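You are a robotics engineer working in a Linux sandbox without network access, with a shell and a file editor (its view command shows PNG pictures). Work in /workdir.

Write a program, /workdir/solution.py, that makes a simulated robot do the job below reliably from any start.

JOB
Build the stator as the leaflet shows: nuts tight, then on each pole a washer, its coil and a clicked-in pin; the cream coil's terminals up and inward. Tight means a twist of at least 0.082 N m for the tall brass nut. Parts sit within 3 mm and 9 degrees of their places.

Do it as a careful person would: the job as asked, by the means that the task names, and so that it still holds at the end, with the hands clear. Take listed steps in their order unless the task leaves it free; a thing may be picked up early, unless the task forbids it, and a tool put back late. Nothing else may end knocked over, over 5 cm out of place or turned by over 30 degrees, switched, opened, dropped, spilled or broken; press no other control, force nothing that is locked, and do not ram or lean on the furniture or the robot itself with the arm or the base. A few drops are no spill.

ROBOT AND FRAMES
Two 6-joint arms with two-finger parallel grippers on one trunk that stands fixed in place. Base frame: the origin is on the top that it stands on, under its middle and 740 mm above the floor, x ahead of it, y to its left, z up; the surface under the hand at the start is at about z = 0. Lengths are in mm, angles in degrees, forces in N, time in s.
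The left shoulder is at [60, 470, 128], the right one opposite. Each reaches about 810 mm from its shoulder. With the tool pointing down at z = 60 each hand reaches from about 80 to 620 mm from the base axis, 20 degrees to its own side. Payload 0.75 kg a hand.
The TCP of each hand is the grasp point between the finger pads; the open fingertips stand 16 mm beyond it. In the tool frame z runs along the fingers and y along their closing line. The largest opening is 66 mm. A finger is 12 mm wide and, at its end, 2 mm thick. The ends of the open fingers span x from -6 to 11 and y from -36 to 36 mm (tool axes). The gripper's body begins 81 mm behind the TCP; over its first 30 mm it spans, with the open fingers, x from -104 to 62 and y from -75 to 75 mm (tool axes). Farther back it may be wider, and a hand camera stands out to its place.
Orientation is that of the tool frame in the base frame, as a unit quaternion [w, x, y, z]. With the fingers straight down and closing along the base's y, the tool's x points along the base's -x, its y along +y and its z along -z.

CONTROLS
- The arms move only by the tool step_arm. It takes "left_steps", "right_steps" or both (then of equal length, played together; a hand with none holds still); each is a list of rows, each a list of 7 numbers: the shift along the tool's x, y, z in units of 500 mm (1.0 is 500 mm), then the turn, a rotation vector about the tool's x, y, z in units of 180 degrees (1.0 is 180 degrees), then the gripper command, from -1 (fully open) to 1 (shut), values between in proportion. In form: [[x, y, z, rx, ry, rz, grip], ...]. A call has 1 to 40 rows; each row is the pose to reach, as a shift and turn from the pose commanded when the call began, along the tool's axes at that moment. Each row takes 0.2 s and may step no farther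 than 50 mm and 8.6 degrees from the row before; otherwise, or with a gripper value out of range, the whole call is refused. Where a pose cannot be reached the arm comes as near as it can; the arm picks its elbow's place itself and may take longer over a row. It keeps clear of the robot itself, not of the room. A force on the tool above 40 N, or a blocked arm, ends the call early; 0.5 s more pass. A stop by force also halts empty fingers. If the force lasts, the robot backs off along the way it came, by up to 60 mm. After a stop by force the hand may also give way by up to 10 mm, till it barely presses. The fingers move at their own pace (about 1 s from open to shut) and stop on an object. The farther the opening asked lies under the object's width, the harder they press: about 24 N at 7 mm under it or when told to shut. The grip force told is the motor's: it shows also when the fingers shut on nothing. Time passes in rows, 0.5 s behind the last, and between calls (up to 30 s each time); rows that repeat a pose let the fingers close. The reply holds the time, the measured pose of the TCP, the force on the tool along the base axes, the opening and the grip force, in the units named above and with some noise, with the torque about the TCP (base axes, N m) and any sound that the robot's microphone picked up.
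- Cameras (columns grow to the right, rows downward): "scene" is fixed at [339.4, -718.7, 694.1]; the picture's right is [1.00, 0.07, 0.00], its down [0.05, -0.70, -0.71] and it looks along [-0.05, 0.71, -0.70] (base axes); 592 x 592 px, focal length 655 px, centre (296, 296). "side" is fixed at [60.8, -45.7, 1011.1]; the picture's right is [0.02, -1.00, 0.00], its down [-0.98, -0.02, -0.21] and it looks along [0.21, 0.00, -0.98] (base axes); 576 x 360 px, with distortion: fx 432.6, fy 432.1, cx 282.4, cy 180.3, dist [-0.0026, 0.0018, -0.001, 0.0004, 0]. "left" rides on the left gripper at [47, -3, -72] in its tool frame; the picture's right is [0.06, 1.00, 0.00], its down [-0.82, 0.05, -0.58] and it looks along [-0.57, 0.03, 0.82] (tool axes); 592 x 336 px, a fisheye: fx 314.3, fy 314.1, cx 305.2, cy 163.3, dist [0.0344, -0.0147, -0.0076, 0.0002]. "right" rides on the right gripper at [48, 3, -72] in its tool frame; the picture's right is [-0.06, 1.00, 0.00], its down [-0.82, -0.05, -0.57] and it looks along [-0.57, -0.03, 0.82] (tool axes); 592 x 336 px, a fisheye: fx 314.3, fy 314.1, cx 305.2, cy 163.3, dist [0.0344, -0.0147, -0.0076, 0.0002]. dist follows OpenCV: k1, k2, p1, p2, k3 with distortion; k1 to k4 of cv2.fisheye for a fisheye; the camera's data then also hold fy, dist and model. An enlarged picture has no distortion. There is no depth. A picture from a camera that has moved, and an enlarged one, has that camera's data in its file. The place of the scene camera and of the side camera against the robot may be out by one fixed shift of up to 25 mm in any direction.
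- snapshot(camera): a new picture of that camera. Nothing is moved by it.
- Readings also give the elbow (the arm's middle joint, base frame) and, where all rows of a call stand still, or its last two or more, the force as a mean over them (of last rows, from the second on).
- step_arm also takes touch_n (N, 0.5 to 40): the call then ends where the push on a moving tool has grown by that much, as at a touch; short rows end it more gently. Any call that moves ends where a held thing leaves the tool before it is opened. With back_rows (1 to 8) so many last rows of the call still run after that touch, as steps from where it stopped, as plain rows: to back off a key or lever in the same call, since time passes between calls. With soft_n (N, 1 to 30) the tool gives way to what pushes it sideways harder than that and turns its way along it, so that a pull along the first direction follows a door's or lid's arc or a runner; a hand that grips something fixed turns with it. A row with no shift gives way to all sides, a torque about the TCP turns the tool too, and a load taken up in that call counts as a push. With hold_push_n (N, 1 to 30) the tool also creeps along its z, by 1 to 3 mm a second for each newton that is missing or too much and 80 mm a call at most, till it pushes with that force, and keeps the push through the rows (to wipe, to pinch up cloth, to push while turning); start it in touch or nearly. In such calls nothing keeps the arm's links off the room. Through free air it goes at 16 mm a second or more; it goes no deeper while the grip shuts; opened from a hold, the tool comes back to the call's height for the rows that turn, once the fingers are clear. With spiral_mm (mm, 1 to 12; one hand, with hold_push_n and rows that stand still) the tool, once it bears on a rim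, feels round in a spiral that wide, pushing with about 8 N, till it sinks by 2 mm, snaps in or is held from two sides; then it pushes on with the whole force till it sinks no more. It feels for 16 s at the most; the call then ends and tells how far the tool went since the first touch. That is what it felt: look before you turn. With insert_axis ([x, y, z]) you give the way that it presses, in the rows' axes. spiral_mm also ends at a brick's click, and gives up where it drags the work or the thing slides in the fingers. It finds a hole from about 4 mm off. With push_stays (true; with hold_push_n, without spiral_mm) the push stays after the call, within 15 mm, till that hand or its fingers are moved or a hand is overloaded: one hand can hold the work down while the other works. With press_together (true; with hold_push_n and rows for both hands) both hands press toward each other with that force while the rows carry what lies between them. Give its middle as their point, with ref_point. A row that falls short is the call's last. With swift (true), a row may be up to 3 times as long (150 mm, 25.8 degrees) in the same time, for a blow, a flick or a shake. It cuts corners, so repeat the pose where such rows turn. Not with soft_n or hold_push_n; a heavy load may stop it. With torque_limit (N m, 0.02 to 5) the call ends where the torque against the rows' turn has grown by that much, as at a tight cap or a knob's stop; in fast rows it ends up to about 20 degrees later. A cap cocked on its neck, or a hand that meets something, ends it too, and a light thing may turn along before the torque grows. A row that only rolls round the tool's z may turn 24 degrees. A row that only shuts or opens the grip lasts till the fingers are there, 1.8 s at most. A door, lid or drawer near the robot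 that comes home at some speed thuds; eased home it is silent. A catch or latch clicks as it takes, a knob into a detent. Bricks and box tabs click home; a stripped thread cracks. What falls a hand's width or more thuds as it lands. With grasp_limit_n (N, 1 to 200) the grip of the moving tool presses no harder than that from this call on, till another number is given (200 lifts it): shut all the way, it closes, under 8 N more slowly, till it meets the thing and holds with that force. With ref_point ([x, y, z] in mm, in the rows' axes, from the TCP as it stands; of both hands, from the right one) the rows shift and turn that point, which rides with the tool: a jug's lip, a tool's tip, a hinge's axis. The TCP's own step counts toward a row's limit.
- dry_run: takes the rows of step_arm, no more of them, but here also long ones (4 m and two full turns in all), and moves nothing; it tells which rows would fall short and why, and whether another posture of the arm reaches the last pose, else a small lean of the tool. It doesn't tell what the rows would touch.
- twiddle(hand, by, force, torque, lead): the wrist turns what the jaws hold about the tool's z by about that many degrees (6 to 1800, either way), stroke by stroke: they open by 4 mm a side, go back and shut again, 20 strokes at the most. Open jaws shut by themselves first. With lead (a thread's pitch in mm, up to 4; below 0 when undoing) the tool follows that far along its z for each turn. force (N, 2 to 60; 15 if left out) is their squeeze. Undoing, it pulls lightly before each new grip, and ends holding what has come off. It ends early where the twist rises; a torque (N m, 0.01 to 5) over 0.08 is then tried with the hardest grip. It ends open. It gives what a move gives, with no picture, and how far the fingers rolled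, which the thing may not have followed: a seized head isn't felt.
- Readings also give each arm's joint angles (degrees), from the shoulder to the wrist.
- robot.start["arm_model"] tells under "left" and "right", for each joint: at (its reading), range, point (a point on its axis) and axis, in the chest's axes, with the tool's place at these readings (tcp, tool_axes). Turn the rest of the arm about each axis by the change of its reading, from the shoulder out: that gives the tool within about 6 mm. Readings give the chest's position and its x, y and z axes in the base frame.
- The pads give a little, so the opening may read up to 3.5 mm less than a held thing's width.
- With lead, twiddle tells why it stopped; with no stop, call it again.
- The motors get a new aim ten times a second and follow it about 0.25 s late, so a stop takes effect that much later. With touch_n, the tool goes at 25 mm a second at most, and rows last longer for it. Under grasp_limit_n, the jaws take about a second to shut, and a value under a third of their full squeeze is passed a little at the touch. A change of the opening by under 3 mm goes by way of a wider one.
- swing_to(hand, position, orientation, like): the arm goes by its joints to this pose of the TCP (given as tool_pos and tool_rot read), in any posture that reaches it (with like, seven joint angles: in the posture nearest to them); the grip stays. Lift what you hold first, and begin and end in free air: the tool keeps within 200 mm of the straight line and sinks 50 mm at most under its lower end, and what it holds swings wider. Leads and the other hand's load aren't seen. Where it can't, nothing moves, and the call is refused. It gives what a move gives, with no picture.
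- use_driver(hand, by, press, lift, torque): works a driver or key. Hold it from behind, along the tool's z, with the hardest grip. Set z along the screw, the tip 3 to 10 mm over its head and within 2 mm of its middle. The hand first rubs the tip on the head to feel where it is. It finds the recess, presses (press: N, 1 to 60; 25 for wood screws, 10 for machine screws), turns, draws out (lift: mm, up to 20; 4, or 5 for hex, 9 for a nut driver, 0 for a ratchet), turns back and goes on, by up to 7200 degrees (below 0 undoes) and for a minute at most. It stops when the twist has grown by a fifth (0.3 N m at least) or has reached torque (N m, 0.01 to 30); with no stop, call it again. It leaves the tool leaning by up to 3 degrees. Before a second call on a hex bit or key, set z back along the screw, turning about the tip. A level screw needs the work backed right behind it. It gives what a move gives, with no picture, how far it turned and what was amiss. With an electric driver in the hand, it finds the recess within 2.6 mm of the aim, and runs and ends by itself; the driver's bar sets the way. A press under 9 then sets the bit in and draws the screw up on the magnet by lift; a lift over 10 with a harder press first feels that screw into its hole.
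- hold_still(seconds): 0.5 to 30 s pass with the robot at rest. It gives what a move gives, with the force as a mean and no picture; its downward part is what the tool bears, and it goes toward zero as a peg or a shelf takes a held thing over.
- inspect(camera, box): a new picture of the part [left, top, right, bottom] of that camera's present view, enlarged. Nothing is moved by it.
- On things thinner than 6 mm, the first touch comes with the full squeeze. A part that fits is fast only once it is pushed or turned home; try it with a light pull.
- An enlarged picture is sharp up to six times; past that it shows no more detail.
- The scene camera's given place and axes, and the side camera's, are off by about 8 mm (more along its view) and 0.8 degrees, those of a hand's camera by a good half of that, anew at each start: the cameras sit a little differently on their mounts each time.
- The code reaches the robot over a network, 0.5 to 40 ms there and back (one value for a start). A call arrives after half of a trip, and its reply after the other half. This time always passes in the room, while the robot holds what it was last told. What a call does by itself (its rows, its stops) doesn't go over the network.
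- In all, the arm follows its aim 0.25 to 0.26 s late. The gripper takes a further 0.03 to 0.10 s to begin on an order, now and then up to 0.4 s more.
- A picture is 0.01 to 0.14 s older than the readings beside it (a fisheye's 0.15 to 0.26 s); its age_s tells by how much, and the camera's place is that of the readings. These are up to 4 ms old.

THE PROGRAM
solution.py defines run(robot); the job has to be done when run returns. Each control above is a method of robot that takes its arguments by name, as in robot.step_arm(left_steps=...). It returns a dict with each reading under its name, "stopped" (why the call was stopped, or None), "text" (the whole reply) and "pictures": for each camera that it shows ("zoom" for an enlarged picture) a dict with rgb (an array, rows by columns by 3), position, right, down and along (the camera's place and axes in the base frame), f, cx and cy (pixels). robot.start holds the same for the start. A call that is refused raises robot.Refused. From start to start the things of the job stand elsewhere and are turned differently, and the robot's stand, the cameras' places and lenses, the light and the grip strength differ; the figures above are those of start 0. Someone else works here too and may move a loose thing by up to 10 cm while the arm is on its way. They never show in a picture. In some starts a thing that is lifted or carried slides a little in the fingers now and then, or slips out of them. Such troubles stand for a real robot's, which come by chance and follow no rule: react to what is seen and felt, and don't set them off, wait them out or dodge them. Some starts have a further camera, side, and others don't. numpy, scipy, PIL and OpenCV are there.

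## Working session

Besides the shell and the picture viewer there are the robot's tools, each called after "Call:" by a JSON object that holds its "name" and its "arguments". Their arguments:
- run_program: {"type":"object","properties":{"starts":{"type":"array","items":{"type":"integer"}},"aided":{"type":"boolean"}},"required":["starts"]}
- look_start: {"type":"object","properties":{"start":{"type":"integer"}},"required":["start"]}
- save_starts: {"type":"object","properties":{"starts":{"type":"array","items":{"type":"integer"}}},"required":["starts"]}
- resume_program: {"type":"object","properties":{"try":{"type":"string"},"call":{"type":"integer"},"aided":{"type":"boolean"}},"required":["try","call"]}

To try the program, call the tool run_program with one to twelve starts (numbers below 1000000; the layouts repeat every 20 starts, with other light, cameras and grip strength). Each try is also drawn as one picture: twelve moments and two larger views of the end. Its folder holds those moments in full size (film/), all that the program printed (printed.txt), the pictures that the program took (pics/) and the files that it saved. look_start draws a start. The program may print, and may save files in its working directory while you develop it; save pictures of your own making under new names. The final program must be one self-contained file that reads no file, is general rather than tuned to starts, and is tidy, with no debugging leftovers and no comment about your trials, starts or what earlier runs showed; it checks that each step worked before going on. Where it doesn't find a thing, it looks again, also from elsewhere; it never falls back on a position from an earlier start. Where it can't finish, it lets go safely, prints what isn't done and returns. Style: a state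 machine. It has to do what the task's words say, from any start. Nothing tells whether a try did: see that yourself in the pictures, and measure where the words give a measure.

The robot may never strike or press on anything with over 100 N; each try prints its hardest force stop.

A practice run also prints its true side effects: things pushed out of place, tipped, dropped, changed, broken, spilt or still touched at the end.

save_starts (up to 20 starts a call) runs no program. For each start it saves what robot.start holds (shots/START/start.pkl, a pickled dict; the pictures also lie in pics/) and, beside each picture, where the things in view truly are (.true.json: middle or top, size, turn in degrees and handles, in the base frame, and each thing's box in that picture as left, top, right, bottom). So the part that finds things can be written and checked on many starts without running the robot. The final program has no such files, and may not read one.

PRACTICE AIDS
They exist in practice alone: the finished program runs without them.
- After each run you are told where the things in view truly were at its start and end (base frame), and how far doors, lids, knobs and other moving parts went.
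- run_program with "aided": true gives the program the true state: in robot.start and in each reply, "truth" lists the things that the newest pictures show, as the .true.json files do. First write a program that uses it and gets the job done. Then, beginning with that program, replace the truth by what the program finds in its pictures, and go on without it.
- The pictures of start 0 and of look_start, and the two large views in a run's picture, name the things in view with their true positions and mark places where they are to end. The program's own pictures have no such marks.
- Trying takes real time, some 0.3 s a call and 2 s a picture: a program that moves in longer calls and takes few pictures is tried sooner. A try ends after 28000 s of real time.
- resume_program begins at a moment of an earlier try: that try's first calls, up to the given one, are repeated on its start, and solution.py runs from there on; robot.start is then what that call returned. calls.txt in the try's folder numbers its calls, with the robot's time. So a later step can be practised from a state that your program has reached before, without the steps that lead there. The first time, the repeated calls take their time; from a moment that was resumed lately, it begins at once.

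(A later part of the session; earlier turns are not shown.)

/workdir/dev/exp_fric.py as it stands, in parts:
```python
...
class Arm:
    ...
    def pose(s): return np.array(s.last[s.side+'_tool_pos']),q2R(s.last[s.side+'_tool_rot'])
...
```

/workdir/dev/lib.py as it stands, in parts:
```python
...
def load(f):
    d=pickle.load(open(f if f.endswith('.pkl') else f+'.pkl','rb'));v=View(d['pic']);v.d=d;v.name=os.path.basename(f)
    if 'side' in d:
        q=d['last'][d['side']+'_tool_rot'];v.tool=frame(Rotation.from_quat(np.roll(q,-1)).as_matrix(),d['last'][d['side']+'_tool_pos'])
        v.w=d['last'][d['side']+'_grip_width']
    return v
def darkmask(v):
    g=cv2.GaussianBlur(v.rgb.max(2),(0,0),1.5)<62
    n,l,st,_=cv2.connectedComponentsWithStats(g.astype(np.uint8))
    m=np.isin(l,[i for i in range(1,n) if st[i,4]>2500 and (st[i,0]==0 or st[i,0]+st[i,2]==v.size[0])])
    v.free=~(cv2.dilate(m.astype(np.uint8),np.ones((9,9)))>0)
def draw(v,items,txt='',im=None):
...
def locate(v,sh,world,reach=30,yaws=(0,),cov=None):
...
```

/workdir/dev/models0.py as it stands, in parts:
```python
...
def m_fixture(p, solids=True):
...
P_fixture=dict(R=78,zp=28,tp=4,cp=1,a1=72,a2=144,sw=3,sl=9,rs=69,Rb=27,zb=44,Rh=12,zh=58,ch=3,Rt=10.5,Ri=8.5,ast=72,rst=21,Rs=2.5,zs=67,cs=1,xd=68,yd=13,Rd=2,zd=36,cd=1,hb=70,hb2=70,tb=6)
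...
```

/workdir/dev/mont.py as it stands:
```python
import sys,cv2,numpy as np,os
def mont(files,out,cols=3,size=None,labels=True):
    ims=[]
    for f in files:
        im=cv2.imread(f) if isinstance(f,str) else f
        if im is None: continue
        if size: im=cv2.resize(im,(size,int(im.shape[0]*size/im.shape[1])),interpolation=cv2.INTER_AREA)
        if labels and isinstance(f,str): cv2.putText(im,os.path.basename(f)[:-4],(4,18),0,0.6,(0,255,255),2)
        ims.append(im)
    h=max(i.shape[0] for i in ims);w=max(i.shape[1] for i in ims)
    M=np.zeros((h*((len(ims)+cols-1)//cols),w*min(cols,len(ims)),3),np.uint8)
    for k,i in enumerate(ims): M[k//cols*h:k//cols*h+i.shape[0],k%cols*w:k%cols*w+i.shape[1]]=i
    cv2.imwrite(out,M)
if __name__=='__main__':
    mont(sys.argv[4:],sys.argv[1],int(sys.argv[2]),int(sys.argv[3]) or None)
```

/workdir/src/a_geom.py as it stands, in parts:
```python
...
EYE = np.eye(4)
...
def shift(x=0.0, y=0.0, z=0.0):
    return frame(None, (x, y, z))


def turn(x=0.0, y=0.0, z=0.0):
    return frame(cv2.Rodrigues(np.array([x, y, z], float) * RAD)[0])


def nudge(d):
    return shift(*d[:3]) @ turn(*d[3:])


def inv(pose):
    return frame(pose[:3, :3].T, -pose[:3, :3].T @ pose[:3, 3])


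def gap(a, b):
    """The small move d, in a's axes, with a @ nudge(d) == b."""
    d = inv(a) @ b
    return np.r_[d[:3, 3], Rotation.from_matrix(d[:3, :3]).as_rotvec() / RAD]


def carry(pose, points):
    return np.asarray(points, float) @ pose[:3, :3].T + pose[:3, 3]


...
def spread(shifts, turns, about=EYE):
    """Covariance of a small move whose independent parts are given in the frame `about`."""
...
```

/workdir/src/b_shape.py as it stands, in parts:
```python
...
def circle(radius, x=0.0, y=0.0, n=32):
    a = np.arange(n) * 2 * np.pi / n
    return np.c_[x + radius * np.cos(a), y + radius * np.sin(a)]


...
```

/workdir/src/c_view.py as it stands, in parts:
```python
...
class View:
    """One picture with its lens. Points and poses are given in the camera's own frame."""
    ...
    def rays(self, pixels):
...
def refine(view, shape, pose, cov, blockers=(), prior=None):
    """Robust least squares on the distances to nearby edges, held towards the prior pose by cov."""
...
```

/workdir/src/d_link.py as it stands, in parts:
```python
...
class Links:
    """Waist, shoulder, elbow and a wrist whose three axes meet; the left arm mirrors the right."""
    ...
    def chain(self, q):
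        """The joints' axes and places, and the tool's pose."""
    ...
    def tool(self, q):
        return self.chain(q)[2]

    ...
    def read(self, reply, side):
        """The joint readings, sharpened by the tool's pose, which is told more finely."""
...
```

Call:
{"name": "run_program", "arguments": {"starts": [0,2,3,5,6,7], "aided": true}}

```text
start 0: the program ran to its end; ended at 149 s after 184 calls; force stops 0; side effects: none; picture: runs/007_start0/film.png
truly, at the start (base frame, mm): five-pole core middle [424.0, 154.0, 6.0], turned -114.0 degrees; red pole washer middle [288.0, -194.0, 19.0], turned -86.0 degrees; cream source coil middle [180.0, -41.0, 18.0], turned -53.0 degrees; red pole washer middle [290.0, -226.0, 19.0], turned -86.0 degrees; copper lighting coil middle [218.0, 130.0, 15.0], turned 35.0 degrees; red pole washer middle [292.0, -258.0, 19.0], turned -86.0 degrees; green charging coil middle [245.0, 286.0, 15.0], turned 74.0 degrees; red pole washer middle [295.0, -290.0, 19.0], turned -86.0 degrees; green charging coil middle [463.0, 28.0, 15.0], turned 13.0 degrees; red pole washer middle [297.0, -322.0, 19.0], turned -86.0 degrees; copper lighting coil middle [211.0, 29.0, 15.0], turned -79.0 degrees; black pickup middle [78.0, -301.0, 14.0], turned 126.0 degrees; tall brass nut middle [462.0, -31.0, 6.0], turned 74.0 degrees; tall brass nut middle [395.0, -393.0, 6.0], turned 136.0 degrees; yellow locking pin middle [259.0, -71.0, 11.0], turned -61.0 degrees; yellow locking pin middle [272.0, 55.0, 11.0], turned 102.0 degrees
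truly, at the end (base frame, mm): five-pole core middle [424.0, 154.0, 6.0], turned -114.0 degrees; red pole washer middle [288.0, -194.0, 19.0], turned -86.0 degrees; cream source coil middle [180.0, -41.0, 18.0], turned -53.0 degrees; red pole washer middle [290.0, -226.0, 19.0], turned -86.0 degrees; copper lighting coil middle [218.0, 130.0, 15.0], turned 35.0 degrees; red pole washer middle [292.0, -258.0, 19.0], turned -86.0 degrees; green charging coil middle [245.0, 286.0, 15.0], turned 74.0 degrees; red pole washer middle [295.0, -290.0, 19.0], turned -86.0 degrees; green charging coil middle [463.0, 28.0, 15.0], turned 13.0 degrees; red pole washer middle [297.0, -322.0, 19.0], turned -86.0 degrees; copper lighting coil middle [211.0, 29.0, 15.0], turned -79.0 degrees; black pickup middle [78.0, -301.0, 14.0], turned 126.0 degrees; tall brass nut middle [462.0, -31.0, 6.0], turned 74.0 degrees; tall brass nut middle [395.0, -393.0, 6.0], turned 136.0 degrees; yellow locking pin middle [259.0, -71.0, 11.0], turned -61.0 degrees; yellow locking pin middle [272.0, 55.0, 11.0], turned 102.0 degrees

start 2: the program ran to its end; ended at 151 s after 184 calls; force stops 0; side effects: none; picture: runs/007_start2/film.png
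truly, at the start (base frame, mm): five-pole core middle [379.0, 125.0, 6.0], turned -96.0 degrees; red pole washer middle [230.0, -245.0, 19.0], turned -104.0 degrees; cream source coil middle [400.0, -99.0, 18.0], turned -7.0 degrees; red pole washer middle [222.0, -276.0, 19.0], turned -104.0 degrees; copper lighting coil middle [382.0, 273.0, 15.0], turned 167.0 degrees; red pole washer middle [215.0, -307.0, 19.0], turned -104.0 degrees; green charging coil middle [226.0, 83.0, 15.0], turned -13.0 degrees; red pole washer middle [207.0, -338.0, 19.0], turned -104.0 degrees; green charging coil middle [186.0, 18.0, 15.0], turned 91.0 degrees; red pole washer middle [199.0, -370.0, 19.0], turned -104.0 degrees; copper lighting coil middle [266.0, 150.0, 15.0], turned -91.0 degrees; black pickup middle [160.0, -174.0, 14.0], turned -72.0 degrees; tall brass nut middle [435.0, -214.0, 6.0], turned 124.0 degrees; tall brass nut middle [317.0, -414.0, 6.0], turned -93.0 degrees; yellow locking pin middle [94.0, -236.0, 11.0], turned -107.0 degrees; yellow locking pin middle [193.0, -88.0, 11.0], turned -163.0 degrees
truly, at the end (base frame, mm): five-pole core middle [379.0, 125.0, 6.0], turned -96.0 degrees; red pole washer middle [230.0, -245.0, 19.0], turned -104.0 degrees; cream source coil middle [400.0, -99.0, 18.0], turned -7.0 degrees; red pole washer middle [222.0, -276.0, 19.0], turned -104.0 degrees; copper lighting coil middle [382.0, 273.0, 15.0], turned 167.0 degrees; red pole washer middle [215.0, -307.0, 19.0], turned -104.0 degrees; green charging coil middle [226.0, 83.0, 15.0], turned -13.0 degrees; red pole washer middle [207.0, -338.0, 19.0], turned -104.0 degrees; green charging coil middle [186.0, 18.0, 15.0], turned 91.0 degrees; red pole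 washer middle [199.0, -370.0, 19.0], turned -104.0 degrees; copper lighting coil middle [266.0, 150.0, 15.0], turned -91.0 degrees; black pickup middle [160.0, -174.0, 14.0], turned -72.0 degrees; tall brass nut middle [435.0, -214.0, 6.0], turned 124.0 degrees; tall brass nut middle [317.0, -414.0, 6.0], turned -93.0 degrees; yellow locking pin middle [94.0, -236.0, 11.0], turned -107.0 degrees; yellow locking pin middle [193.0, -88.0, 11.0], turned -163.0 degrees

start 3: the program ran to its end; ended at 144 s after 184 calls; force stops 0; side effects: none; picture: runs/007_start3/film.png
truly, at the start (base frame, mm): five-pole core middle [289.0, 210.0, 6.0], turned -125.0 degrees; red pole washer middle [289.0, -191.0, 19.0], turned -98.0 degrees; cream source coil middle [218.0, -13.0, 18.0], turned -4.0 degrees; red pole washer middle [285.0, -222.0, 19.0], turned -98.0 degrees; copper lighting coil middle [242.0, 68.0, 15.0], turned 43.0 degrees; red pole washer middle [281.0, -254.0, 19.0], turned -98.0 degrees; green charging coil middle [164.0, -168.0, 15.0], turned -85.0 degrees; red pole washer middle [276.0, -286.0, 19.0], turned -98.0 degrees; green charging coil middle [340.0, 87.0, 15.0], turned -70.0 degrees; red pole washer middle [272.0, -318.0, 19.0], turned -98.0 degrees; copper lighting coil middle [81.0, 47.0, 15.0], turned -154.0 degrees; black pickup middle [594.0, -317.0, 14.0], turned -54.0 degrees; tall brass nut middle [258.0, -143.0, 6.0], turned 80.0 degrees; tall brass nut middle [403.0, 60.0, 6.0], turned -35.0 degrees; yellow locking pin middle [554.0, -217.0, 11.0], turned 79.0 degrees; yellow locking pin middle [470.0, -383.0, 11.0], turned -21.0 degrees
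truly, at the end (base frame, mm): five-pole core middle [289.0, 210.0, 6.0], turned -125.0 degrees; red pole washer middle [289.0, -191.0, 19.0], turned -98.0 degrees; cream source coil middle [218.0, -13.0, 18.0], turned -4.0 degrees; red pole washer middle [285.0, -222.0, 19.0], turned -98.0 degrees; copper lighting coil middle [242.0, 68.0, 15.0], turned 43.0 degrees; red pole washer middle [281.0, -254.0, 19.0], turned -98.0 degrees; green charging coil middle [164.0, -168.0, 15.0], turned -85.0 degrees; red pole washer middle [276.0, -286.0, 19.0], turned -98.0 degrees; green charging coil middle [340.0, 87.0, 15.0], turned -70.0 degrees; red pole washer middle [272.0, -318.0, 19.0], turned -98.0 degrees; copper lighting coil middle [81.0, 47.0, 15.0], turned -154.0 degrees; black pickup middle [594.0, -317.0, 14.0], turned -54.0 degrees; tall brass nut middle [258.0, -143.0, 6.0], turned 80.0 degrees; tall brass nut middle [403.0, 60.0, 6.0], turned -35.0 degrees; yellow locking pin middle [554.0, -217.0, 11.0], turned 79.0 degrees; yellow locking pin middle [470.0, -383.0, 11.0], turned -21.0 degrees

start 5: the program ran to its end; ended at 144 s after 184 calls; force stops 0; side effects: none; picture: runs/007_start5/film.png
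truly, at the start (base frame, mm): five-pole core middle [424.0, 246.0, 6.0], turned -9.0 degrees; red pole washer middle [242.0, 9.0, 19.0], turned -87.0 degrees; cream source coil middle [221.0, 183.0, 18.0], turned -100.0 degrees; red pole washer middle [243.0, -23.0, 19.0], turned -87.0 degrees; copper lighting coil middle [156.0, 201.0, 15.0], turned -44.0 degrees; red pole washer middle [245.0, -55.0, 19.0], turned -87.0 degrees; green charging coil middle [160.0, -6.0, 15.0], turned -16.0 degrees; red pole washer middle [246.0, -87.0, 19.0], turned -87.0 degrees; green charging coil middle [60.0, 270.0, 15.0], turned 41.0 degrees; red pole washer middle [248.0, -119.0, 19.0], turned -87.0 degrees; copper lighting coil middle [289.0, 175.0, 15.0], turned 132.0 degrees; black pickup middle [165.0, -81.0, 14.0], turned 124.0 degrees; tall brass nut middle [499.0, 80.0, 6.0], turned -165.0 degrees; tall brass nut middle [400.0, -290.0, 6.0], turned 42.0 degrees; yellow locking pin middle [449.0, -205.0, 11.0], turned 17.0 degrees; yellow locking pin middle [444.0, -126.0, 11.0], turned -67.0 degrees
truly, at the end (base frame, mm): five-pole core middle [424.0, 246.0, 6.0], turned -9.0 degrees; red pole washer middle [242.0, 9.0, 19.0], turned -87.0 degrees; cream source coil middle [221.0, 183.0, 18.0], turned -100.0 degrees; red pole washer middle [243.0, -23.0, 19.0], turned -87.0 degrees; copper lighting coil middle [156.0, 201.0, 15.0], turned -44.0 degrees; red pole washer middle [245.0, -55.0, 19.0], turned -87.0 degrees; green charging coil middle [160.0, -6.0, 15.0], turned -16.0 degrees; red pole washer middle [246.0, -87.0, 19.0], turned -87.0 degrees; green charging coil middle [60.0, 270.0, 15.0], turned 41.0 degrees; red pole washer middle [248.0,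 -119.0, 19.0], turned -87.0 degrees; copper lighting coil middle [289.0, 175.0, 15.0], turned 132.0 degrees; black pickup middle [165.0, -81.0, 14.0], turned 124.0 degrees; tall brass nut middle [499.0, 80.0, 6.0], turned -165.0 degrees; tall brass nut middle [400.0, -290.0, 6.0], turned 42.0 degrees; yellow locking pin middle [449.0, -205.0, 11.0], turned 17.0 degrees; yellow locking pin middle [444.0, -126.0, 11.0], turned -67.0 degrees

start 6: the program ran to its end; ended at 147 s after 184 calls; force stops 0; side effects: none; picture: runs/007_start6/film.png
truly, at the start (base frame, mm): five-pole core middle [306.0, 221.0, 6.0], turned -9.0 degrees; red pole washer middle [225.0, -122.0, 19.0], turned -82.0 degrees; cream source coil middle [116.0, 161.0, 18.0], turned -147.0 degrees; red pole washer middle [230.0, -154.0, 19.0], turned -82.0 degrees; copper lighting coil middle [195.0, 53.0, 15.0], turned -153.0 degrees; red pole washer middle [234.0, -186.0, 19.0], turned -82.0 degrees; green charging coil middle [139.0, 277.0, 15.0], turned 88.0 degrees; red pole washer middle [239.0, -217.0, 19.0], turned -82.0 degrees; green charging coil middle [352.0, 338.0, 15.0], turned 24.0 degrees; red pole washer middle [243.0, -249.0, 19.0], turned -82.0 degrees; copper lighting coil middle [272.0, 338.0, 15.0], turned -143.0 degrees; black pickup middle [394.0, -343.0, 14.0], turned -97.0 degrees; tall brass nut middle [418.0, -188.0, 6.0], turned 50.0 degrees; tall brass nut middle [298.0, 128.0, 6.0], turned -73.0 degrees; yellow locking pin middle [64.0, 54.0, 11.0], turned -77.0 degrees; yellow locking pin middle [108.0, -274.0, 11.0], turned -97.0 degrees
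truly, at the end (base frame, mm): five-pole core middle [306.0, 221.0, 6.0], turned -9.0 degrees; red pole washer middle [225.0, -122.0, 19.0], turned -82.0 degrees; cream source coil middle [116.0, 161.0, 18.0], turned -147.0 degrees; red pole washer middle [230.0, -154.0, 19.0], turned -82.0 degrees; copper lighting coil middle [195.0, 53.0, 15.0], turned -153.0 degrees; red pole washer middle [234.0, -186.0, 19.0], turned -82.0 degrees; green charging coil middle [139.0, 277.0, 15.0], turned 88.0 degrees; red pole washer middle [239.0, -217.0, 19.0], turned -82.0 degrees; green charging coil middle [352.0, 338.0, 15.0], turned 24.0 degrees; red pole washer middle [243.0, -249.0, 19.0], turned -82.0 degrees; copper lighting coil middle [272.0, 338.0, 15.0], turned -143.0 degrees; black pickup middle [394.0, -343.0, 14.0], turned -97.0 degrees; tall brass nut middle [418.0, -188.0, 6.0], turned 50.0 degrees; tall brass nut middle [298.0, 128.0, 6.0], turned -73.0 degrees; yellow locking pin middle [64.0, 54.0, 11.0], turned -77.0 degrees; yellow locking pin middle [108.0, -274.0, 11.0], turned -97.0 degrees

start 7: the program ran to its end; ended at 149 s after 184 calls; force stops 0; side effects: none; picture: runs/007_start7/film.png
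truly, at the start (base frame, mm): five-pole core middle [366.0, 69.0, 6.0], turned 121.0 degrees; red pole washer middle [198.0, -235.0, 19.0], turned -76.0 degrees; cream source coil middle [394.0, -168.0, 18.0], turned -18.0 degrees; red pole washer middle [206.0, -266.0, 19.0], turned -76.0 degrees; copper lighting coil middle [97.0, -19.0, 15.0], turned -141.0 degrees; red pole washer middle [213.0, -297.0, 19.0], turned -76.0 degrees; green charging coil middle [191.0, 41.0, 15.0], turned 13.0 degrees; red pole washer middle [221.0, -328.0, 19.0], turned -76.0 degrees; green charging coil middle [372.0, -239.0, 15.0], turned -42.0 degrees; red pole washer middle [229.0, -359.0, 19.0], turned -76.0 degrees; copper lighting coil middle [207.0, -42.0, 15.0], turned 171.0 degrees; black pickup middle [389.0, -446.0, 14.0], turned 145.0 degrees; tall brass nut middle [139.0, -134.0, 6.0], turned -164.0 degrees; tall brass nut middle [434.0, -131.0, 6.0], turned 66.0 degrees; yellow locking pin middle [138.0, -4.0, 11.0], turned -4.0 degrees; yellow locking pin middle [337.0, -416.0, 11.0], turned 36.0 degrees
truly, at the end (base frame, mm): five-pole core middle [366.0, 69.0, 6.0], turned 121.0 degrees; red pole washer middle [198.0, -235.0, 19.0], turned -76.0 degrees; cream source coil middle [394.0, -168.0, 18.0], turned -18.0 degrees; red pole washer middle [206.0, -266.0, 19.0], turned -76.0 degrees; copper lighting coil middle [97.0, -19.0, 15.0], turned -141.0 degrees; red pole washer middle [213.0, -297.0, 19.0], turned -76.0 degrees; green charging coil middle [191.0, 41.0, 15.0], turned 13.0 degrees; red pole washer middle [221.0, -328.0, 19.0], turned -76.0 degrees; green charging coil middle [372.0, -239.0, 15.0], turned -42.0 degrees; red pole washer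 middle [229.0, -359.0, 19.0], turned -76.0 degrees; copper lighting coil middle [207.0, -42.0, 15.0], turned 171.0 degrees; black pickup middle [389.0, -446.0, 14.0], turned 145.0 degrees; tall brass nut middle [139.0, -134.0, 6.0], turned -164.0 degrees; tall brass nut middle [434.0, -131.0, 6.0], turned 66.0 degrees; yellow locking pin middle [138.0, -4.0, 11.0], turned -4.0 degrees; yellow locking pin middle [337.0, -416.0, 11.0], turned 36.0 degrees
```

```bash
cd /workdir; cat >> dev/models0.py <<'E'

P_fixture.update({'R': 72.8, 'zp': 27.43, 'tp': 3.47, 'cp': 0.01, 'a1': 72, 'a2': 144, 'sw': 2.86, 'sl': 8.34, 'rs': 63.58, 'Rb': 26.11, 'zb': 43.47, 'Rh': 12.72, 'zh': 57.03, 'ch': 1.92, 'Rt': 11.13, 'Ri': 8.99, 'ast': 72.0, 'rst': 21.63, 'Rs': 2.52, 'zs': 65.14, 'cs': 1.07, 'xd': 62.62, 'yd': 14.12, 'Rd': 2.01, 'zd': 35, 'cd': 1., 'hb': 60.5, 'hb2': 82.6, 'tb': 7.11})
E
cat > dev/t5.py <<'E'
exec(open('/workdir/dev/lib.py').read())
sh=m_fixture(P_fixture)
for s in sys.argv[1:]:
    d=f'runs/007_start{s}/';res={};out=[]
    for side in 'rl':
        W=shift(350,-40,0);first=True;good=[]
        for f in sorted(glob.glob(d+side+'[0-9][0-9].pkl'))+(sorted(glob.glob(d+'m[0-9][0-9].pkl')) if side=='r' else []):
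            v=load(f);darkmask(v)
            if v.name[0]=='m' and v.name!='m00.pkl':
                F=locate(v,sh,Wl,6,(0,),cov=spread(2,1))
            else:
                F=locate(v,sh,W,40 if good else 110,(0,) if good else (-10,0,10),cov=spread(5,3)+spread((0,0,10),0,shift(*inv(inv(v.pose)@W)[:3,3]*0)))
                if F.quality<0.6: F=max(F,locate(v,sh,W,60,(-6,0,6)),key=lambda f:f.quality)
            F=refine(v,sh,F.pose,spread(5,3));Wl=v.pose@F.pose
            if F.quality>0.6:
                good.append(gap(EYE,Wl));g=np.median(good,0);W=shift(g[0],g[1])@turn(z=g[5])
            res[v.name[:-4]]=(F.pose,F.quality,F.info,v.pose,v.d['n'])
            if F.quality<0.6: out.append(draw(v,[(sh,F.pose)],v.name))
        print(s,side,g,np.std(good,0),len(good))
    pickle.dump(res,open(d+'fits.pkl','wb'))
    if out: mont(out[:12],f'pics/bad{s}.png',4,400)
E
export OMP_NUM_THREADS=1 OPENBLAS_NUM_THREADS=1; time (python3 dev/t5.py 0 2 3 & python3 dev/t5.py 5 6 7; wait); python3 dev/mont.py pics/a.png 3 592 runs/007_start0/side{A,B,C}.png runs/007_start0/side{A,B,C}z.png
```

```text
0 r [351.87 -50.33  -0.1   -0.98  -3.39   6.2 ] [3.24 4.06 3.52 0.53 0.62 0.53] 42
0 l [346.51 -54.73  -4.93  -0.26  -0.42  -1.24] [4.17 4.21 1.85 0.58 0.54 0.26] 20
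2 r [300.69 -69.61  -5.46  -4.26  -0.32   1.12] [5.96 3.94 5.62 0.31 0.95 0.81] 42
2 l [291.14 -52.31   6.47  -1.74   2.88   1.71] [4.27 4.05 5.62 0.65 0.32 0.77] 20
3 r [342.09 -44.02  -4.05   2.38   0.05   1.7 ] [3.88 3.82 3.5  0.52 0.7  0.48] 42
3 l [349.12 -40.73  -4.68   1.88  -0.32  -2.1 ] [1.83 1.42 1.65 0.65 0.41 0.41] 20
5 r [364.26  44.91 -15.8   -3.63  -2.96  -0.02] [6.24 5.84 8.51 0.77 0.95 0.76] 42
5 l [357.23  50.45  -5.88   1.72  -1.96  -2.99] [4.27 6.41 3.29 0.63 0.48 0.34] 14
6 r [300.08  14.97   8.76   4.63   3.1   -5.44] [6.17 3.79 4.49 0.24 0.41 3.11] 37
6 l [298.29 -17.94  -2.82  -2.36  -0.18   1.62] [2.97 2.65 3.07 0.36 0.28 0.5 ] 18
7 r [296.87 -89.83  -7.41   2.06   0.28  11.2 ] [1.89 3.6  2.77 0.43 0.15 4.43] 40
7 l [286.06 -96.42   0.36   0.32   0.4   -4.07] [7.83 7.23 5.41 1.47 0.88 0.6 ] 20
real	1m7.391s
user	2m1.435s
sys	0m9.703s
```

View /workdir/pics/a.png

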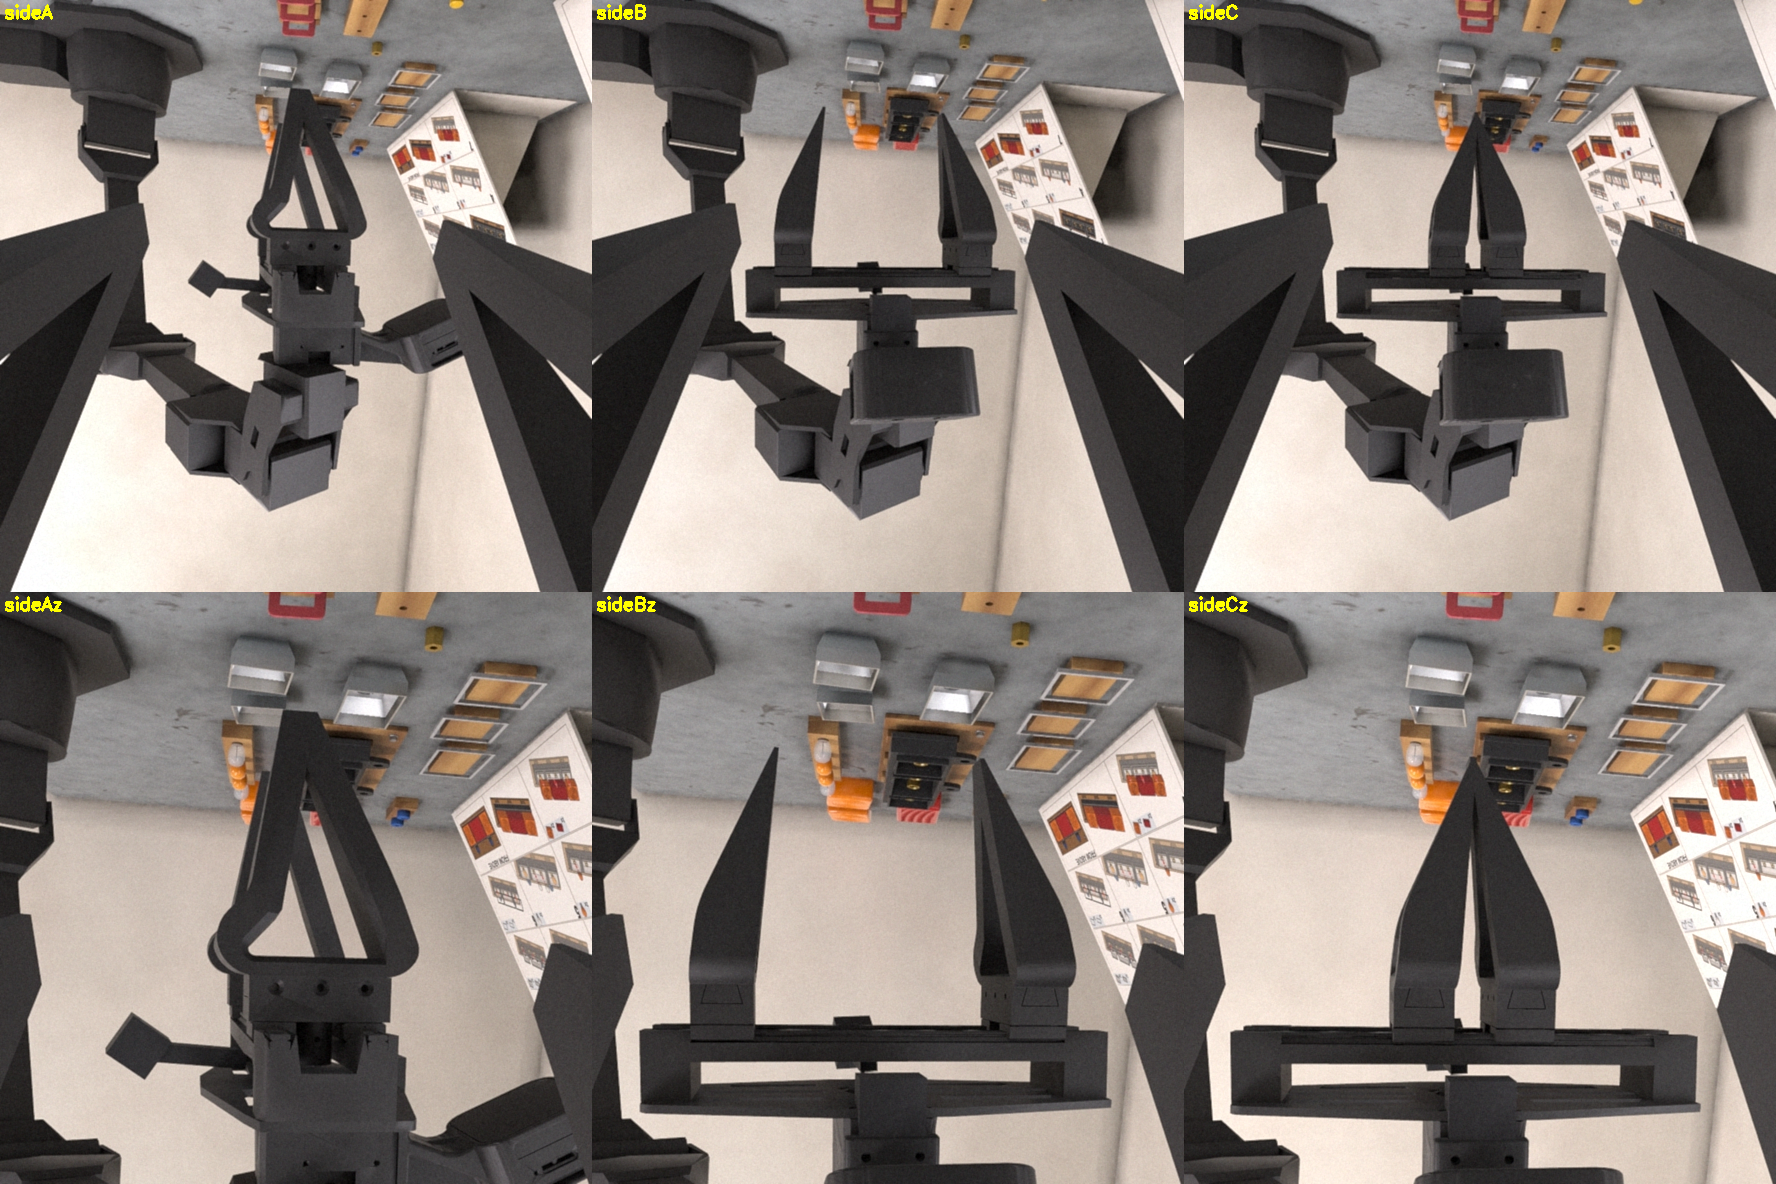

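```bash
cd /workdir; cat > dev/t6.py <<'E'
exec(open('/workdir/dev/lib.py').read())
from scipy.optimize import least_squares
def data(s,side):
    d=f'runs/007_start{s}/';st=pickle.load(open(d+'start.pkl','rb'));log=pickle.load(open(d+'log.pkl','rb'))[side];fits=pickle.load(open(d+'fits.pkl','rb'))
    K=Links(st,side);D=[]
    for n,(T,ql,info,vp,i) in fits.items():
        if ql<0.6 or n[0] not in (side[0],'m' if side=='right' else '-'):continue
        e=log[i];j=i if n[0]=='m' else i-1
        D.append(dict(n=n,T=T,info=info,q=e['q'],c=e['c'],dirn=np.sign(log[j]['c']-log[j-1]['c']),vp=vp,f=e['l'][side+'_force']))
    p=View(st['pictures'][side]);X=inv(K.tool(K.read(st,side)))@p.pose
    # zoom axes differ from the camera's
    for e in D: e['Z']=inv(K.tool(e['q'])@X)@e['vp'];e['Z'][:3,3]=0
    return K,X,D
def grav(K,q):
    ax,pl,T=K.chain(q);w=pl[3];el=pl[2]
    pts=[((K.shoulder+el)/2,0.8,1),((el+w)/2,0.75,2),(carry(T,[-12,0,-125]),0.95,5)]
    tau=np.zeros(6)
    for p,m,last in pts:
        for j in range(last+1): tau[j]+=ax[j]@np.cross(p-pl[j],[0,0,-9.81*m])/1000
    return tau
def fit(s,side,use,verbose=True):
    K,X,D=data(s,side);B=[e for e in D if e['n'][0]!='m']
    for e in D:e['g']=grav(K,e['q'])
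    def model(x,e):
        dq=x[:6]+('g' in use)*x[15:21]*e['g']+('b' in use)*x[21:27]*e['dirn']+('s' in use)*x[27:33]*np.tanh(e['g']/0.05)+('l' in use)*x[33:39]*(e['q']-B[0]['q'])/100
        return nudge(('B' in use)*x[39:45])@K.tool(e['q']+dq)@X@nudge(x[6:12])@e['Z']
    def res(x,S=B):
        W=shift(x[12],x[13])@turn(z=x[14])@shift(0,0,0)
        return np.array([gap(W,model(x,e)@e['T']) for e in S])
    sig=np.r_[[.001,3,3,3,3,3],[4,4,4,.6,.6,.6],[999]*3,[1]*6,[.5]*6,[.5]*6,[1]*6,[.01,.01,3,1,1,.01]]
    x0=np.zeros(45);x0[12:14]=330,-30
    r=least_squares(lambda x:np.r_[(res(x)/[.3,.3,.3,.12,.12,.12]).ravel(),(x-x0)/sig],x0,loss='soft_l1');x=r.x
    R=res(x);sd=np.median(np.abs(R),0)*1.48
    if verbose: print(s,side[0],use,'res',sd,'off',x[:6],'cam',x[6:12],*[(k,x[i:i+6]) for k,i in zip('gbslB',(15,21,27,33,39)) if k in use])
    return sd,x,res,D,K,model
if __name__=='__main__':
  for use in ('','g','b','gb','gs','gl','gB','gbslB'):
    print(use,np.mean([fit(s,side,use,False)[0] for s in (0,2,3) for side in('right','left')],0))
E
OMP_NUM_THREADS=1 python3 dev/t6.py
```

```text
 [0.2  0.22 0.24 0.12 0.19 0.17]
g [0.24 0.21 0.27 0.12 0.16 0.15]
b [0.2  0.21 0.23 0.11 0.15 0.17]
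gb [0.2  0.19 0.23 0.1  0.15 0.15]
gs [0.22 0.21 0.28 0.12 0.15 0.13]
gl [0.25 0.19 0.18 0.11 0.15 0.12]
gB [0.16 0.2  0.3  0.08 0.1  0.13]
gbslB [0.13 0.16 0.15 0.08 0.08 0.1 ]
```

```bash
cd /workdir; cat > dev/t7.py <<'E'
exec(open('/workdir/dev/t6.py').read().split("if __name__")[0])
for s in (0,2,3,5,6,7):
    for side in('right','left'):
        sd,x,res,D,K,model=fit(s,side,'g',False)
        print(s,side[0],sd,'off',x[:6],'cam',x[6:12],'g',x[16:20],'F',x[12:15])
        if s in(0,2,3) and side=='right':
            M=[e for e in D if e['n'][0]=='m'];R=res(x,M)
            print('  ramp',R[:8].mean(0),R[9:].mean(0),R[:8].std(0),R[9:].std(0))
E
OMP_NUM_THREADS=1 python3 dev/t7.py
```

```text
0 r [0.18 0.19 0.31 0.12 0.21 0.12] off [ 0.   -0.54  0.74  2.72  0.6   4.74] cam [ 6.99  4.18  2.03  0.22 -0.34 -0.17] g [ 0.02 -0.06 -0.05 -0.  ] F [337.5  -44.36   0.74]
  ramp [-1.15 -0.55 -0.12 -0.1   0.08 -0.02] [ 0.9  -0.04  0.65 -0.01 -0.17 -0.01] [0.44 0.43 0.46 0.09 0.09 0.09] [0.34 0.21 0.3  0.05 0.06 0.11]
0 l [0.25 0.22 0.25 0.12 0.09 0.2 ] off [ 0.   -0.19 -0.41 -0.14  0.16  1.4 ] cam [ 0.27  0.91 -6.08  0.58  0.16  0.04] g [0.01 0.09 0.23 0.08] F [348.07 -48.98   0.12]
2 r [0.22 0.28 0.25 0.09 0.13 0.16] off [-0.    0.16  0.48  3.37 -3.01 -0.84] cam [-2.21  2.2   4.77  0.07 -0.27 -0.18] g [-0.01 -0.28 -0.23  0.29] F [303.14 -41.52   0.76]
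  ramp [-1.43 -0.68  0.02 -0.05  0.19 -0.02] [ 1.24  0.03  0.65  0.09 -0.12 -0.03] [0.51 0.35 0.3  0.1  0.1  0.07] [0.55 0.55 0.58 0.1  0.09 0.05]
2 l [0.22 0.16 0.35 0.11 0.12 0.12] off [-0.   -0.3  -0.19 -3.58  0.2   0.14] cam [ 4.66 -2.75  4.23  0.38 -0.15 -0.18] g [ 0.01 -0.02  0.78  0.13] F [308.83 -41.53   1.45]
3 r [0.2  0.18 0.25 0.1  0.21 0.09] off [ 0.    0.27 -0.23 -1.92  1.93  2.93] cam [ 0.29  7.8  -1.9   0.28 -0.25 -0.07] g [-0.   -0.07  0.15  0.04] F [348.2  -54.61  -0.72]
  ramp [-2.24 -0.51 -0.19 -0.1   0.18 -0.1 ] [ 2.42  0.03  0.89  0.09 -0.35 -0.01] [0.56 0.49 0.75 0.11 0.15 0.07] [0.75 0.85 0.66 0.18 0.17 0.08]
3 l [0.4  0.24 0.22 0.17 0.19 0.21] off [ 0.   -0.24 -0.39  0.47 -1.01  2.75] cam [-2.21 -1.24  2.15 -0.08 -0.06 -0.1 ] g [ 0.01 -0.03  0.35 -0.09] F [352.59 -49.39   0.68]
5 r [0.37 0.52 0.37 0.15 0.14 0.33] off [-0.    0.08 -0.04  4.96 -0.96 -2.8 ] cam [ 0.95  0.88 -9.16 -0.01  0.42  0.12] g [-0.   -0.07 -0.34 -0.12] F [338.79  62.37   1.59]
5 l [0.17 0.08 0.18 0.05 0.09 0.11] off [ 0.   -0.82  0.43  1.74 -1.18  2.38] cam [-0.79 -0.06 -8.12  0.65 -0.22 -0.23] g [ 0.03  0.06  0.16 -0.01] F [344.93  47.9   -0.65]
6 r [0.18 0.29 0.28 0.1  0.24 0.29] off [-0.    0.35  0.6  -4.45  1.77 -3.17] cam [ 3.01 -1.74 -6.07 -0.1  -0.19 -0.33] g [ 0.01 -0.18  0.03  0.21] F [301.64  -9.13  -0.85]
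6 l [0.34 0.24 0.33 0.06 0.1  0.14] off [-0.   -0.23 -0.56 -0.93  2.28 -1.06] cam [ 2.65 -1.19 -7.91 -0.14 -0.07 -0.05] g [ 0.02  0.15  0.39 -0.12] F [293.64   2.44   0.38]
7 r [0.28 0.32 0.55 0.09 0.15 5.56] off [-0.   -0.21  0.59 -1.55  0.61 -0.69] cam [ 0.24  3.22 -8.72  0.86 -0.08 -0.09] g [-0.01 -0.11  0.01  0.23] F [ 297.35 -103.47   11.14]
7 l [0.2  0.23 0.25 0.07 0.16 0.2 ] off [-0.    0.18 -0.57 -1.43 -0.52  4.96] cam [ 4.57 -1.71 -1.03 -0.26  0.34  0.02] g [-0.01  0.1  -0.05 -0.23] F [304.3  -96.97   0.74]
```

```bash
cd /workdir; cat > dev/t8.py <<'E'
exec(open('/workdir/dev/t6.py').read().split("if __name__")[0])
def both(s,use):
    DD=[data(s,side) for side in('right','left')]
    def cam(x,k,e):
        K,X,D=DD[k];y=x[12*k:12*k+12]
        return nudge(('B' in use)*x[29+6*k:35+6*k])@K.tool(e['q']+y[:6])@X@nudge(y[6:])@e['Z']
    def res(x):
        W=shift(x[24],x[25],x[28]*('z' in use))@turn(z=x[26]);R=[]
        for k,(K,X,D) in enumerate(DD):
            for e in D:
                if e['n'][0]=='m':continue
                T=e['T'].copy();T[:3,3]*=1+x[27]*('s' in use)/100
                R.append(gap(W,cam(x,k,e)@T))
        return np.array(R)
    sig=np.r_[([3]*6+[5,5,5,.5,.5,.5])*2,[999]*5,[3,3,3,.5,.5,.01]*2];x0=np.zeros(41);x0[24:26]=330,-30
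    x=least_squares(lambda x:np.r_[(res(x)/[.3,.3,.3,.12,.12,.12]).ravel(),(x-x0)/sig],x0,loss='cauchy').x
    print(s,use,np.median(np.abs(res(x)),0)*1.48,'J1',x[[0,12]],'F',x[24:29],x[29:] if 'B' in use else '')
    return x,DD,cam
if __name__=='__main__':
  for s in (0,2,3,5,6):
    for use in('','sz','szB'): both(s,use)
E
OMP_NUM_THREADS=1 python3 dev/t8.py
```

```text
0  [0.19 0.21 0.25 0.1  0.14 0.16] J1 [-1.19  0.19] F [346.45 -50.07  -0.28   0.     0.  ] 
0 sz [0.16 0.19 0.16 0.11 0.18 0.12] J1 [-1.23  0.15] F [346.94 -50.16  -0.27  -0.69  -2.03] 
0 szB [0.16 0.18 0.14 0.08 0.09 0.12] J1 [-1.01  0.31] F [346.04 -50.17  -0.2   -0.73   0.57] [ 0.08 -2.03  0.74 -0.41  0.35 -0.   -0.08  2.03 -0.74  0.55  0.27  0.  ]
2  [0.15 0.28 0.3  0.09 0.15 0.12] J1 [-0.35  0.52] F [304.88 -44.15   0.7    0.     0.  ] 
2 sz [0.15 0.2  0.22 0.1  0.15 0.12] J1 [-0.33  0.51] F [305.18 -43.9    0.69  -0.77  -0.07] 
2 szB [0.14 0.21 0.24 0.08 0.11 0.1 ] J1 [-0.24  0.64] F [305.13 -44.72   0.61  -0.72  -0.34] [ 0.06 -1.91  1.3  -0.11  0.13 -0.   -0.06  1.91 -6.91  1.    0.74  0.  ]
3  [0.18 0.19 0.26 0.16 0.24 0.15] J1 [0.25 0.76] F [346.42 -53.49  -0.21   0.     0.  ] 
3 sz [0.16 0.21 0.17 0.15 0.21 0.16] J1 [0.24 0.75] F [346.44 -53.52  -0.27  -0.69  -0.98] 
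3 szB [0.13 0.15 0.14 0.07 0.11 0.16] J1 [0.03 0.62] F [348.93 -54.01  -0.59  -0.71   2.12] [ 0.03 -0.71 -0.78 -0.64  0.46 -0.   -0.03  0.71  0.78  0.68  0.97  0.  ]
5  [0.24 0.22 0.23 0.12 0.09 0.17] J1 [-1.73 -1.12] F [353.59  53.09   0.11   0.     0.  ] 
5 sz [0.15 0.23 0.27 0.13 0.12 0.17] J1 [-1.75 -1.14] F [353.8   52.55   0.15  -0.45  -1.45] 
5 szB [0.12 0.21 0.19 0.06 0.1  0.17] J1 [-1.34 -0.77] F [351.28  52.47   0.15  -0.46  -2.59] [ 0.03 -2.8   2.68  0.01  0.12 -0.   -0.03  2.78 -2.68  0.3   0.14  0.  ]
6  [0.21 0.31 0.33 0.1  0.25 0.14] J1 [1.63 0.66] F [288.91  -1.13  -0.04   0.     0.  ] 
6 sz [0.21 0.17 0.37 0.07 0.24 0.1 ] J1 [1.57 0.62] F [289.71  -1.86   0.04  -0.71  -3.02] 
6 szB [0.15 0.14 0.23 0.06 0.09 0.12] J1 [1.27 0.44] F [291.43  -2.73   0.04  -0.78   3.2 ] [-0.04  0.6   0.27 -0.77  0.11  0.    0.04 -0.6  -0.27  0.75  0.33 -0.  ]
```

```bash
cd /workdir; cat > dev/t9.py <<'E'
exec(open('/workdir/dev/t6.py').read().split("if __name__")[0])
img=np.full((900,1800,3),255,np.uint8);cols=[(255,0,0),(0,150,0),(0,0,255),(200,0,200),(0,160,200),(0,0,0)]
A_=[];
for si,s in enumerate((0,2,3,5,6,7)):
  d=f'runs/007_start{s}/';st=pickle.load(open(d+'start.pkl','rb'));logs=pickle.load(open(d+'log.pkl','rb'))
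  for side,log in logs.items():
    K=Links(st,side);G=[];Lg=[];Dn=[];Cr=[]
    for i,e in enumerate(log):
        if e['tag']=='hold':
            G.append(grav(K,e['q']));Lg.append(e['q']-e['c']);Dn.append(e['c']-log[i-2]['q']);Cr.append(e['q']-log[i-1]['q'])
    G,Lg,Dn,Cr=map(np.array,(G,Lg,Dn,Cr));o=[]
    for j in range(6):
        m=np.abs(Dn[:,j])>3;sg=np.sign(Dn[m,j]);g=G[m,j]
        A=np.c_[g,-sg] if j in(1,2,4) else -sg[:,None];x=np.linalg.lstsq(A,Lg[m,j],rcond=None)[0];o+=[*x,(Lg[m,j]-A@x).std()]
        A_.append((j,g,sg,Lg[m,j]))
        if j in(1,2,4):
            for gg,ss,l in zip(g,sg,Lg[m,j]):
                k=(1,2,4).index(j);cv2.circle(img,(int(600*k+100+gg*(50,80,300)[k]+200*(k==2)),int(600-l*200)),5,cols[si],-1 if ss>0 else 1)
    print(s,side[0],np.array(o),'creep',np.abs(Cr).mean(0))
cv2.line(img,(0,600),(1800,600),(0,0,0))
for x in(100,700,1500):cv2.line(img,(x,0),(x,900),(0,0,0))
cv2.imwrite('pics/a.png',cv2.resize(img,None,fx=.7,fy=.7,interpolation=cv2.INTER_AREA))
E
OMP_NUM_THREADS=1 python3 dev/t9.py
```

```text
0 r [0.17 0.12 0.16 1.06 0.19 0.09 0.58 0.22 0.22 0.19 0.34 0.23 0.19 0.24 0.28] creep [0.09 0.16 0.27 0.19 0.17 0.11]
0 l [0.18 0.09 0.19 1.15 0.21 0.06 0.43 0.33 0.27 0.14 0.61 0.22 0.16 0.26 0.18] creep [0.06 0.16 0.28 0.19 0.2  0.1 ]
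2 r [0.19 0.12 0.18 1.12 0.24 0.08 0.32 0.56 0.17 0.14 0.12 0.2  0.27 0.34 0.19] creep [0.07 0.14 0.33 0.19 0.18 0.06]
2 l [0.17 0.08 0.16 1.16 0.31 0.1  0.59 0.66 0.21 0.13 0.24 0.34 0.43 0.25 0.18] creep [0.06 0.14 0.27 0.19 0.19 0.06]
3 r [0.15 0.12 0.18 1.08 0.29 0.07 0.29 0.44 0.26 0.18 0.83 0.09 0.27 0.28 0.24] creep [0.06 0.15 0.27 0.15 0.18 0.08]
3 l [ 0.14  0.09  0.17  1.07  0.3   0.08  0.16  0.52  0.22  0.16  0.83 -0.02  0.28  0.26  0.14] creep [0.04 0.14 0.25 0.16 0.16 0.11]
5 r [0.08 0.15 0.15 1.05 0.39 0.11 0.47 0.64 0.23 0.21 0.85 0.1  0.4  0.23 0.27] creep [0.07 0.15 0.25 0.16 0.2  0.09]
5 l [0.17 0.13 0.18 1.15 0.31 0.08 0.51 0.61 0.24 0.19 0.59 0.17 0.38 0.21 0.2 ] creep [0.06 0.15 0.26 0.2  0.18 0.11]
6 r [ 0.17  0.09  0.19  0.99  0.26  0.07  0.24  0.54  0.18  0.21 -0.36  0.12  0.25  0.24  0.14] creep [0.07 0.2  0.36 0.19 0.23 0.09]
6 l [0.19 0.05 0.2  1.19 0.18 0.01 0.31 0.37 0.23 0.12 0.6  0.17 0.24 0.18 0.14] creep [0.06 0.18 0.35 0.19 0.21 0.1 ]
7 r [0.18 0.09 0.18 1.04 0.17 0.07 0.4  0.39 0.3  0.25 0.61 0.1  0.22 0.22 0.24] creep [0.06 0.18 0.31 0.16 0.19 0.11]
7 l [0.11 0.12 0.18 1.17 0.21 0.1  0.5  0.42 0.22 0.2  0.22 0.3  0.24 0.21 0.18] creep [0.06 0.13 0.25 0.22 0.17 0.07]
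```

View /workdir/pics/a.png

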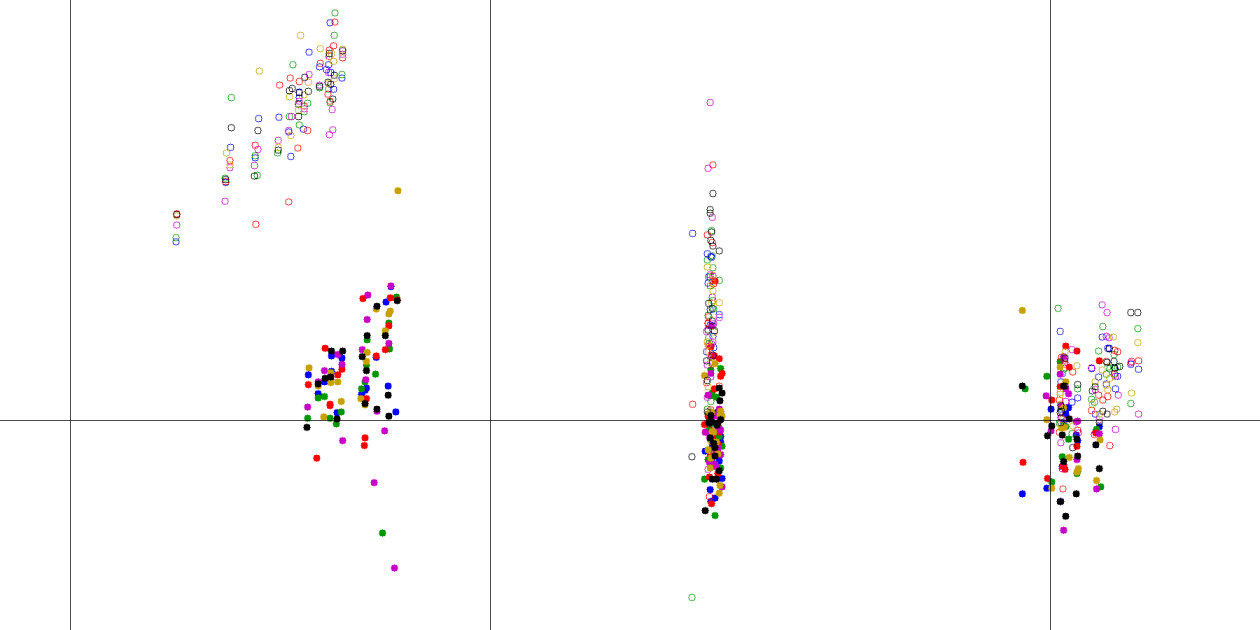

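```bash
cd /workdir; cat > dev/t10.py <<'E'
exec(open('/workdir/dev/lib.py').read())
st=pickle.load(open('runs/007_start0/start.pkl','rb'));K=Links(st,'left');v0=View(st['pictures']['left']);X=inv(K.tool(K.read(st,'left')))@v0.pose
print(gap(EYE,X),{k:v for k,v in st['pictures']['left'].items() if k!='rgb'})
for n,b in (('l00',[137,0,473,336]),('l05',[137,0,473,336]),('sideAz',[200,0,410,210]),('sideBz',[200,0,410,210])):
    v=load('runs/007_start0/'+n);print(n,gap(K.tool(v.d['q'])@X,v.pose),v.f,v.centre,v.size,[k for k in v.d['pic']],v.d['pic'].get('age_s'))
    r=v0.rays(np.array([[b[0],b[1]],[b[2],b[3]],[(b[0]+b[2])/2,(b[1]+b[3])/2]])-.5);print(r[:,:2]/r[:,2:]*v.f+v.centre)
for n in('g0','r3','o0'):
    v=load('runs/005_start0/'+n);print(n,gap(v.tool@X,v.pose),v.f,v.centre,v.size)
E
python3 dev/t10.py; grep -n "inspect" runs/005_start0/calls.txt | tail -12 | cut -c1-150
```

```text
[ 48.83  -2.9  -72.07 -28.14 -26.48  83.64] {'position': array([279.4, 131.1, 308.4]), 'right': array([-0.06,  1.  ,  0.01]), 'down': array([0.82, 0.04, 0.57]), 'along': array([ 0.57,  0.04, -0.82]), 'f': 314.3, 'cx': 305.2, 'cy': 163.3, 'fy': 314.1, 'dist': array([ 0.03, -0.01, -0.01,  0.  ]), 'model': 'fisheye', 'age_s': 0.252}
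l00 [ 0.2   2.39  1.23  0.07 -0.02  0.04] [449.8 449.8] [295.7 285.1] [592 592] ['position', 'right', 'down', 'along', 'f', 'cx', 'cy', 'age_s', 'rgb'] 0.227
[[  3.22   0.96]
 [591.26 589.48]
 [295.41 291.83]]
l05 [-1.48  1.42  1.51  0.   -0.01 -0.06] [449.8 449.8] [295.7 285.1] [592 592] ['position', 'right', 'down', 'along', 'f', 'cx', 'cy', 'age_s', 'rgb'] 0.225
[[  3.22   0.96]
 [591.26 589.48]
 [295.41 291.83]]
sideAz [-1.72  0.84  2.01 -0.06 -0.01 -0.  ] [780.8 780.8] [295.8 465.2] [592 592] ['position', 'right', 'down', 'along', 'f', 'cx', 'cy', 'age_s', 'rgb'] 0.234
[[ -0.83   4.45]
 [567.1  586.17]
 [295.3  318.76]]
sideBz [-1.59  1.12  1.34  0.04 -0.06 -0.04] [780.8 780.8] [295.8 465.2] [592 592] ['position', 'right', 'down', 'along', 'f', 'cx', 'cy', 'age_s', 'rgb'] 0.254
[[ -0.83   4.45]
 [567.1  586.17]
 [295.3  318.76]]
g0 [-1.57  1.41  1.71  0.02 -0.07 -0.03] [1377.4 1377.4] [279.6 631.9] [592 592]
r3 [-1.25  1.62  1.11  0.12 -0.1   0.04] [896.5 896.5] [270.5 521.4] [592 592]
o0 [ 0.14 -0.16 -0.07  0.01  0.01  0.03] [1356.2 1356.2] [365.6 657.4] [592 592]
48:48 52.5 s inspect
51:51 55.6 s inspect
53:53 57.3 s inspect
55:55 59.8 s inspect
57:57 61.4 s inspect
59:59 63.2 s inspect
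61:61 66.2 s inspect
63:63 67.8 s inspect
65:65 70.1 s inspect
67:67 73.6 s inspect
69:69 76.7 s inspect
71:71 79.0 s inspect
```

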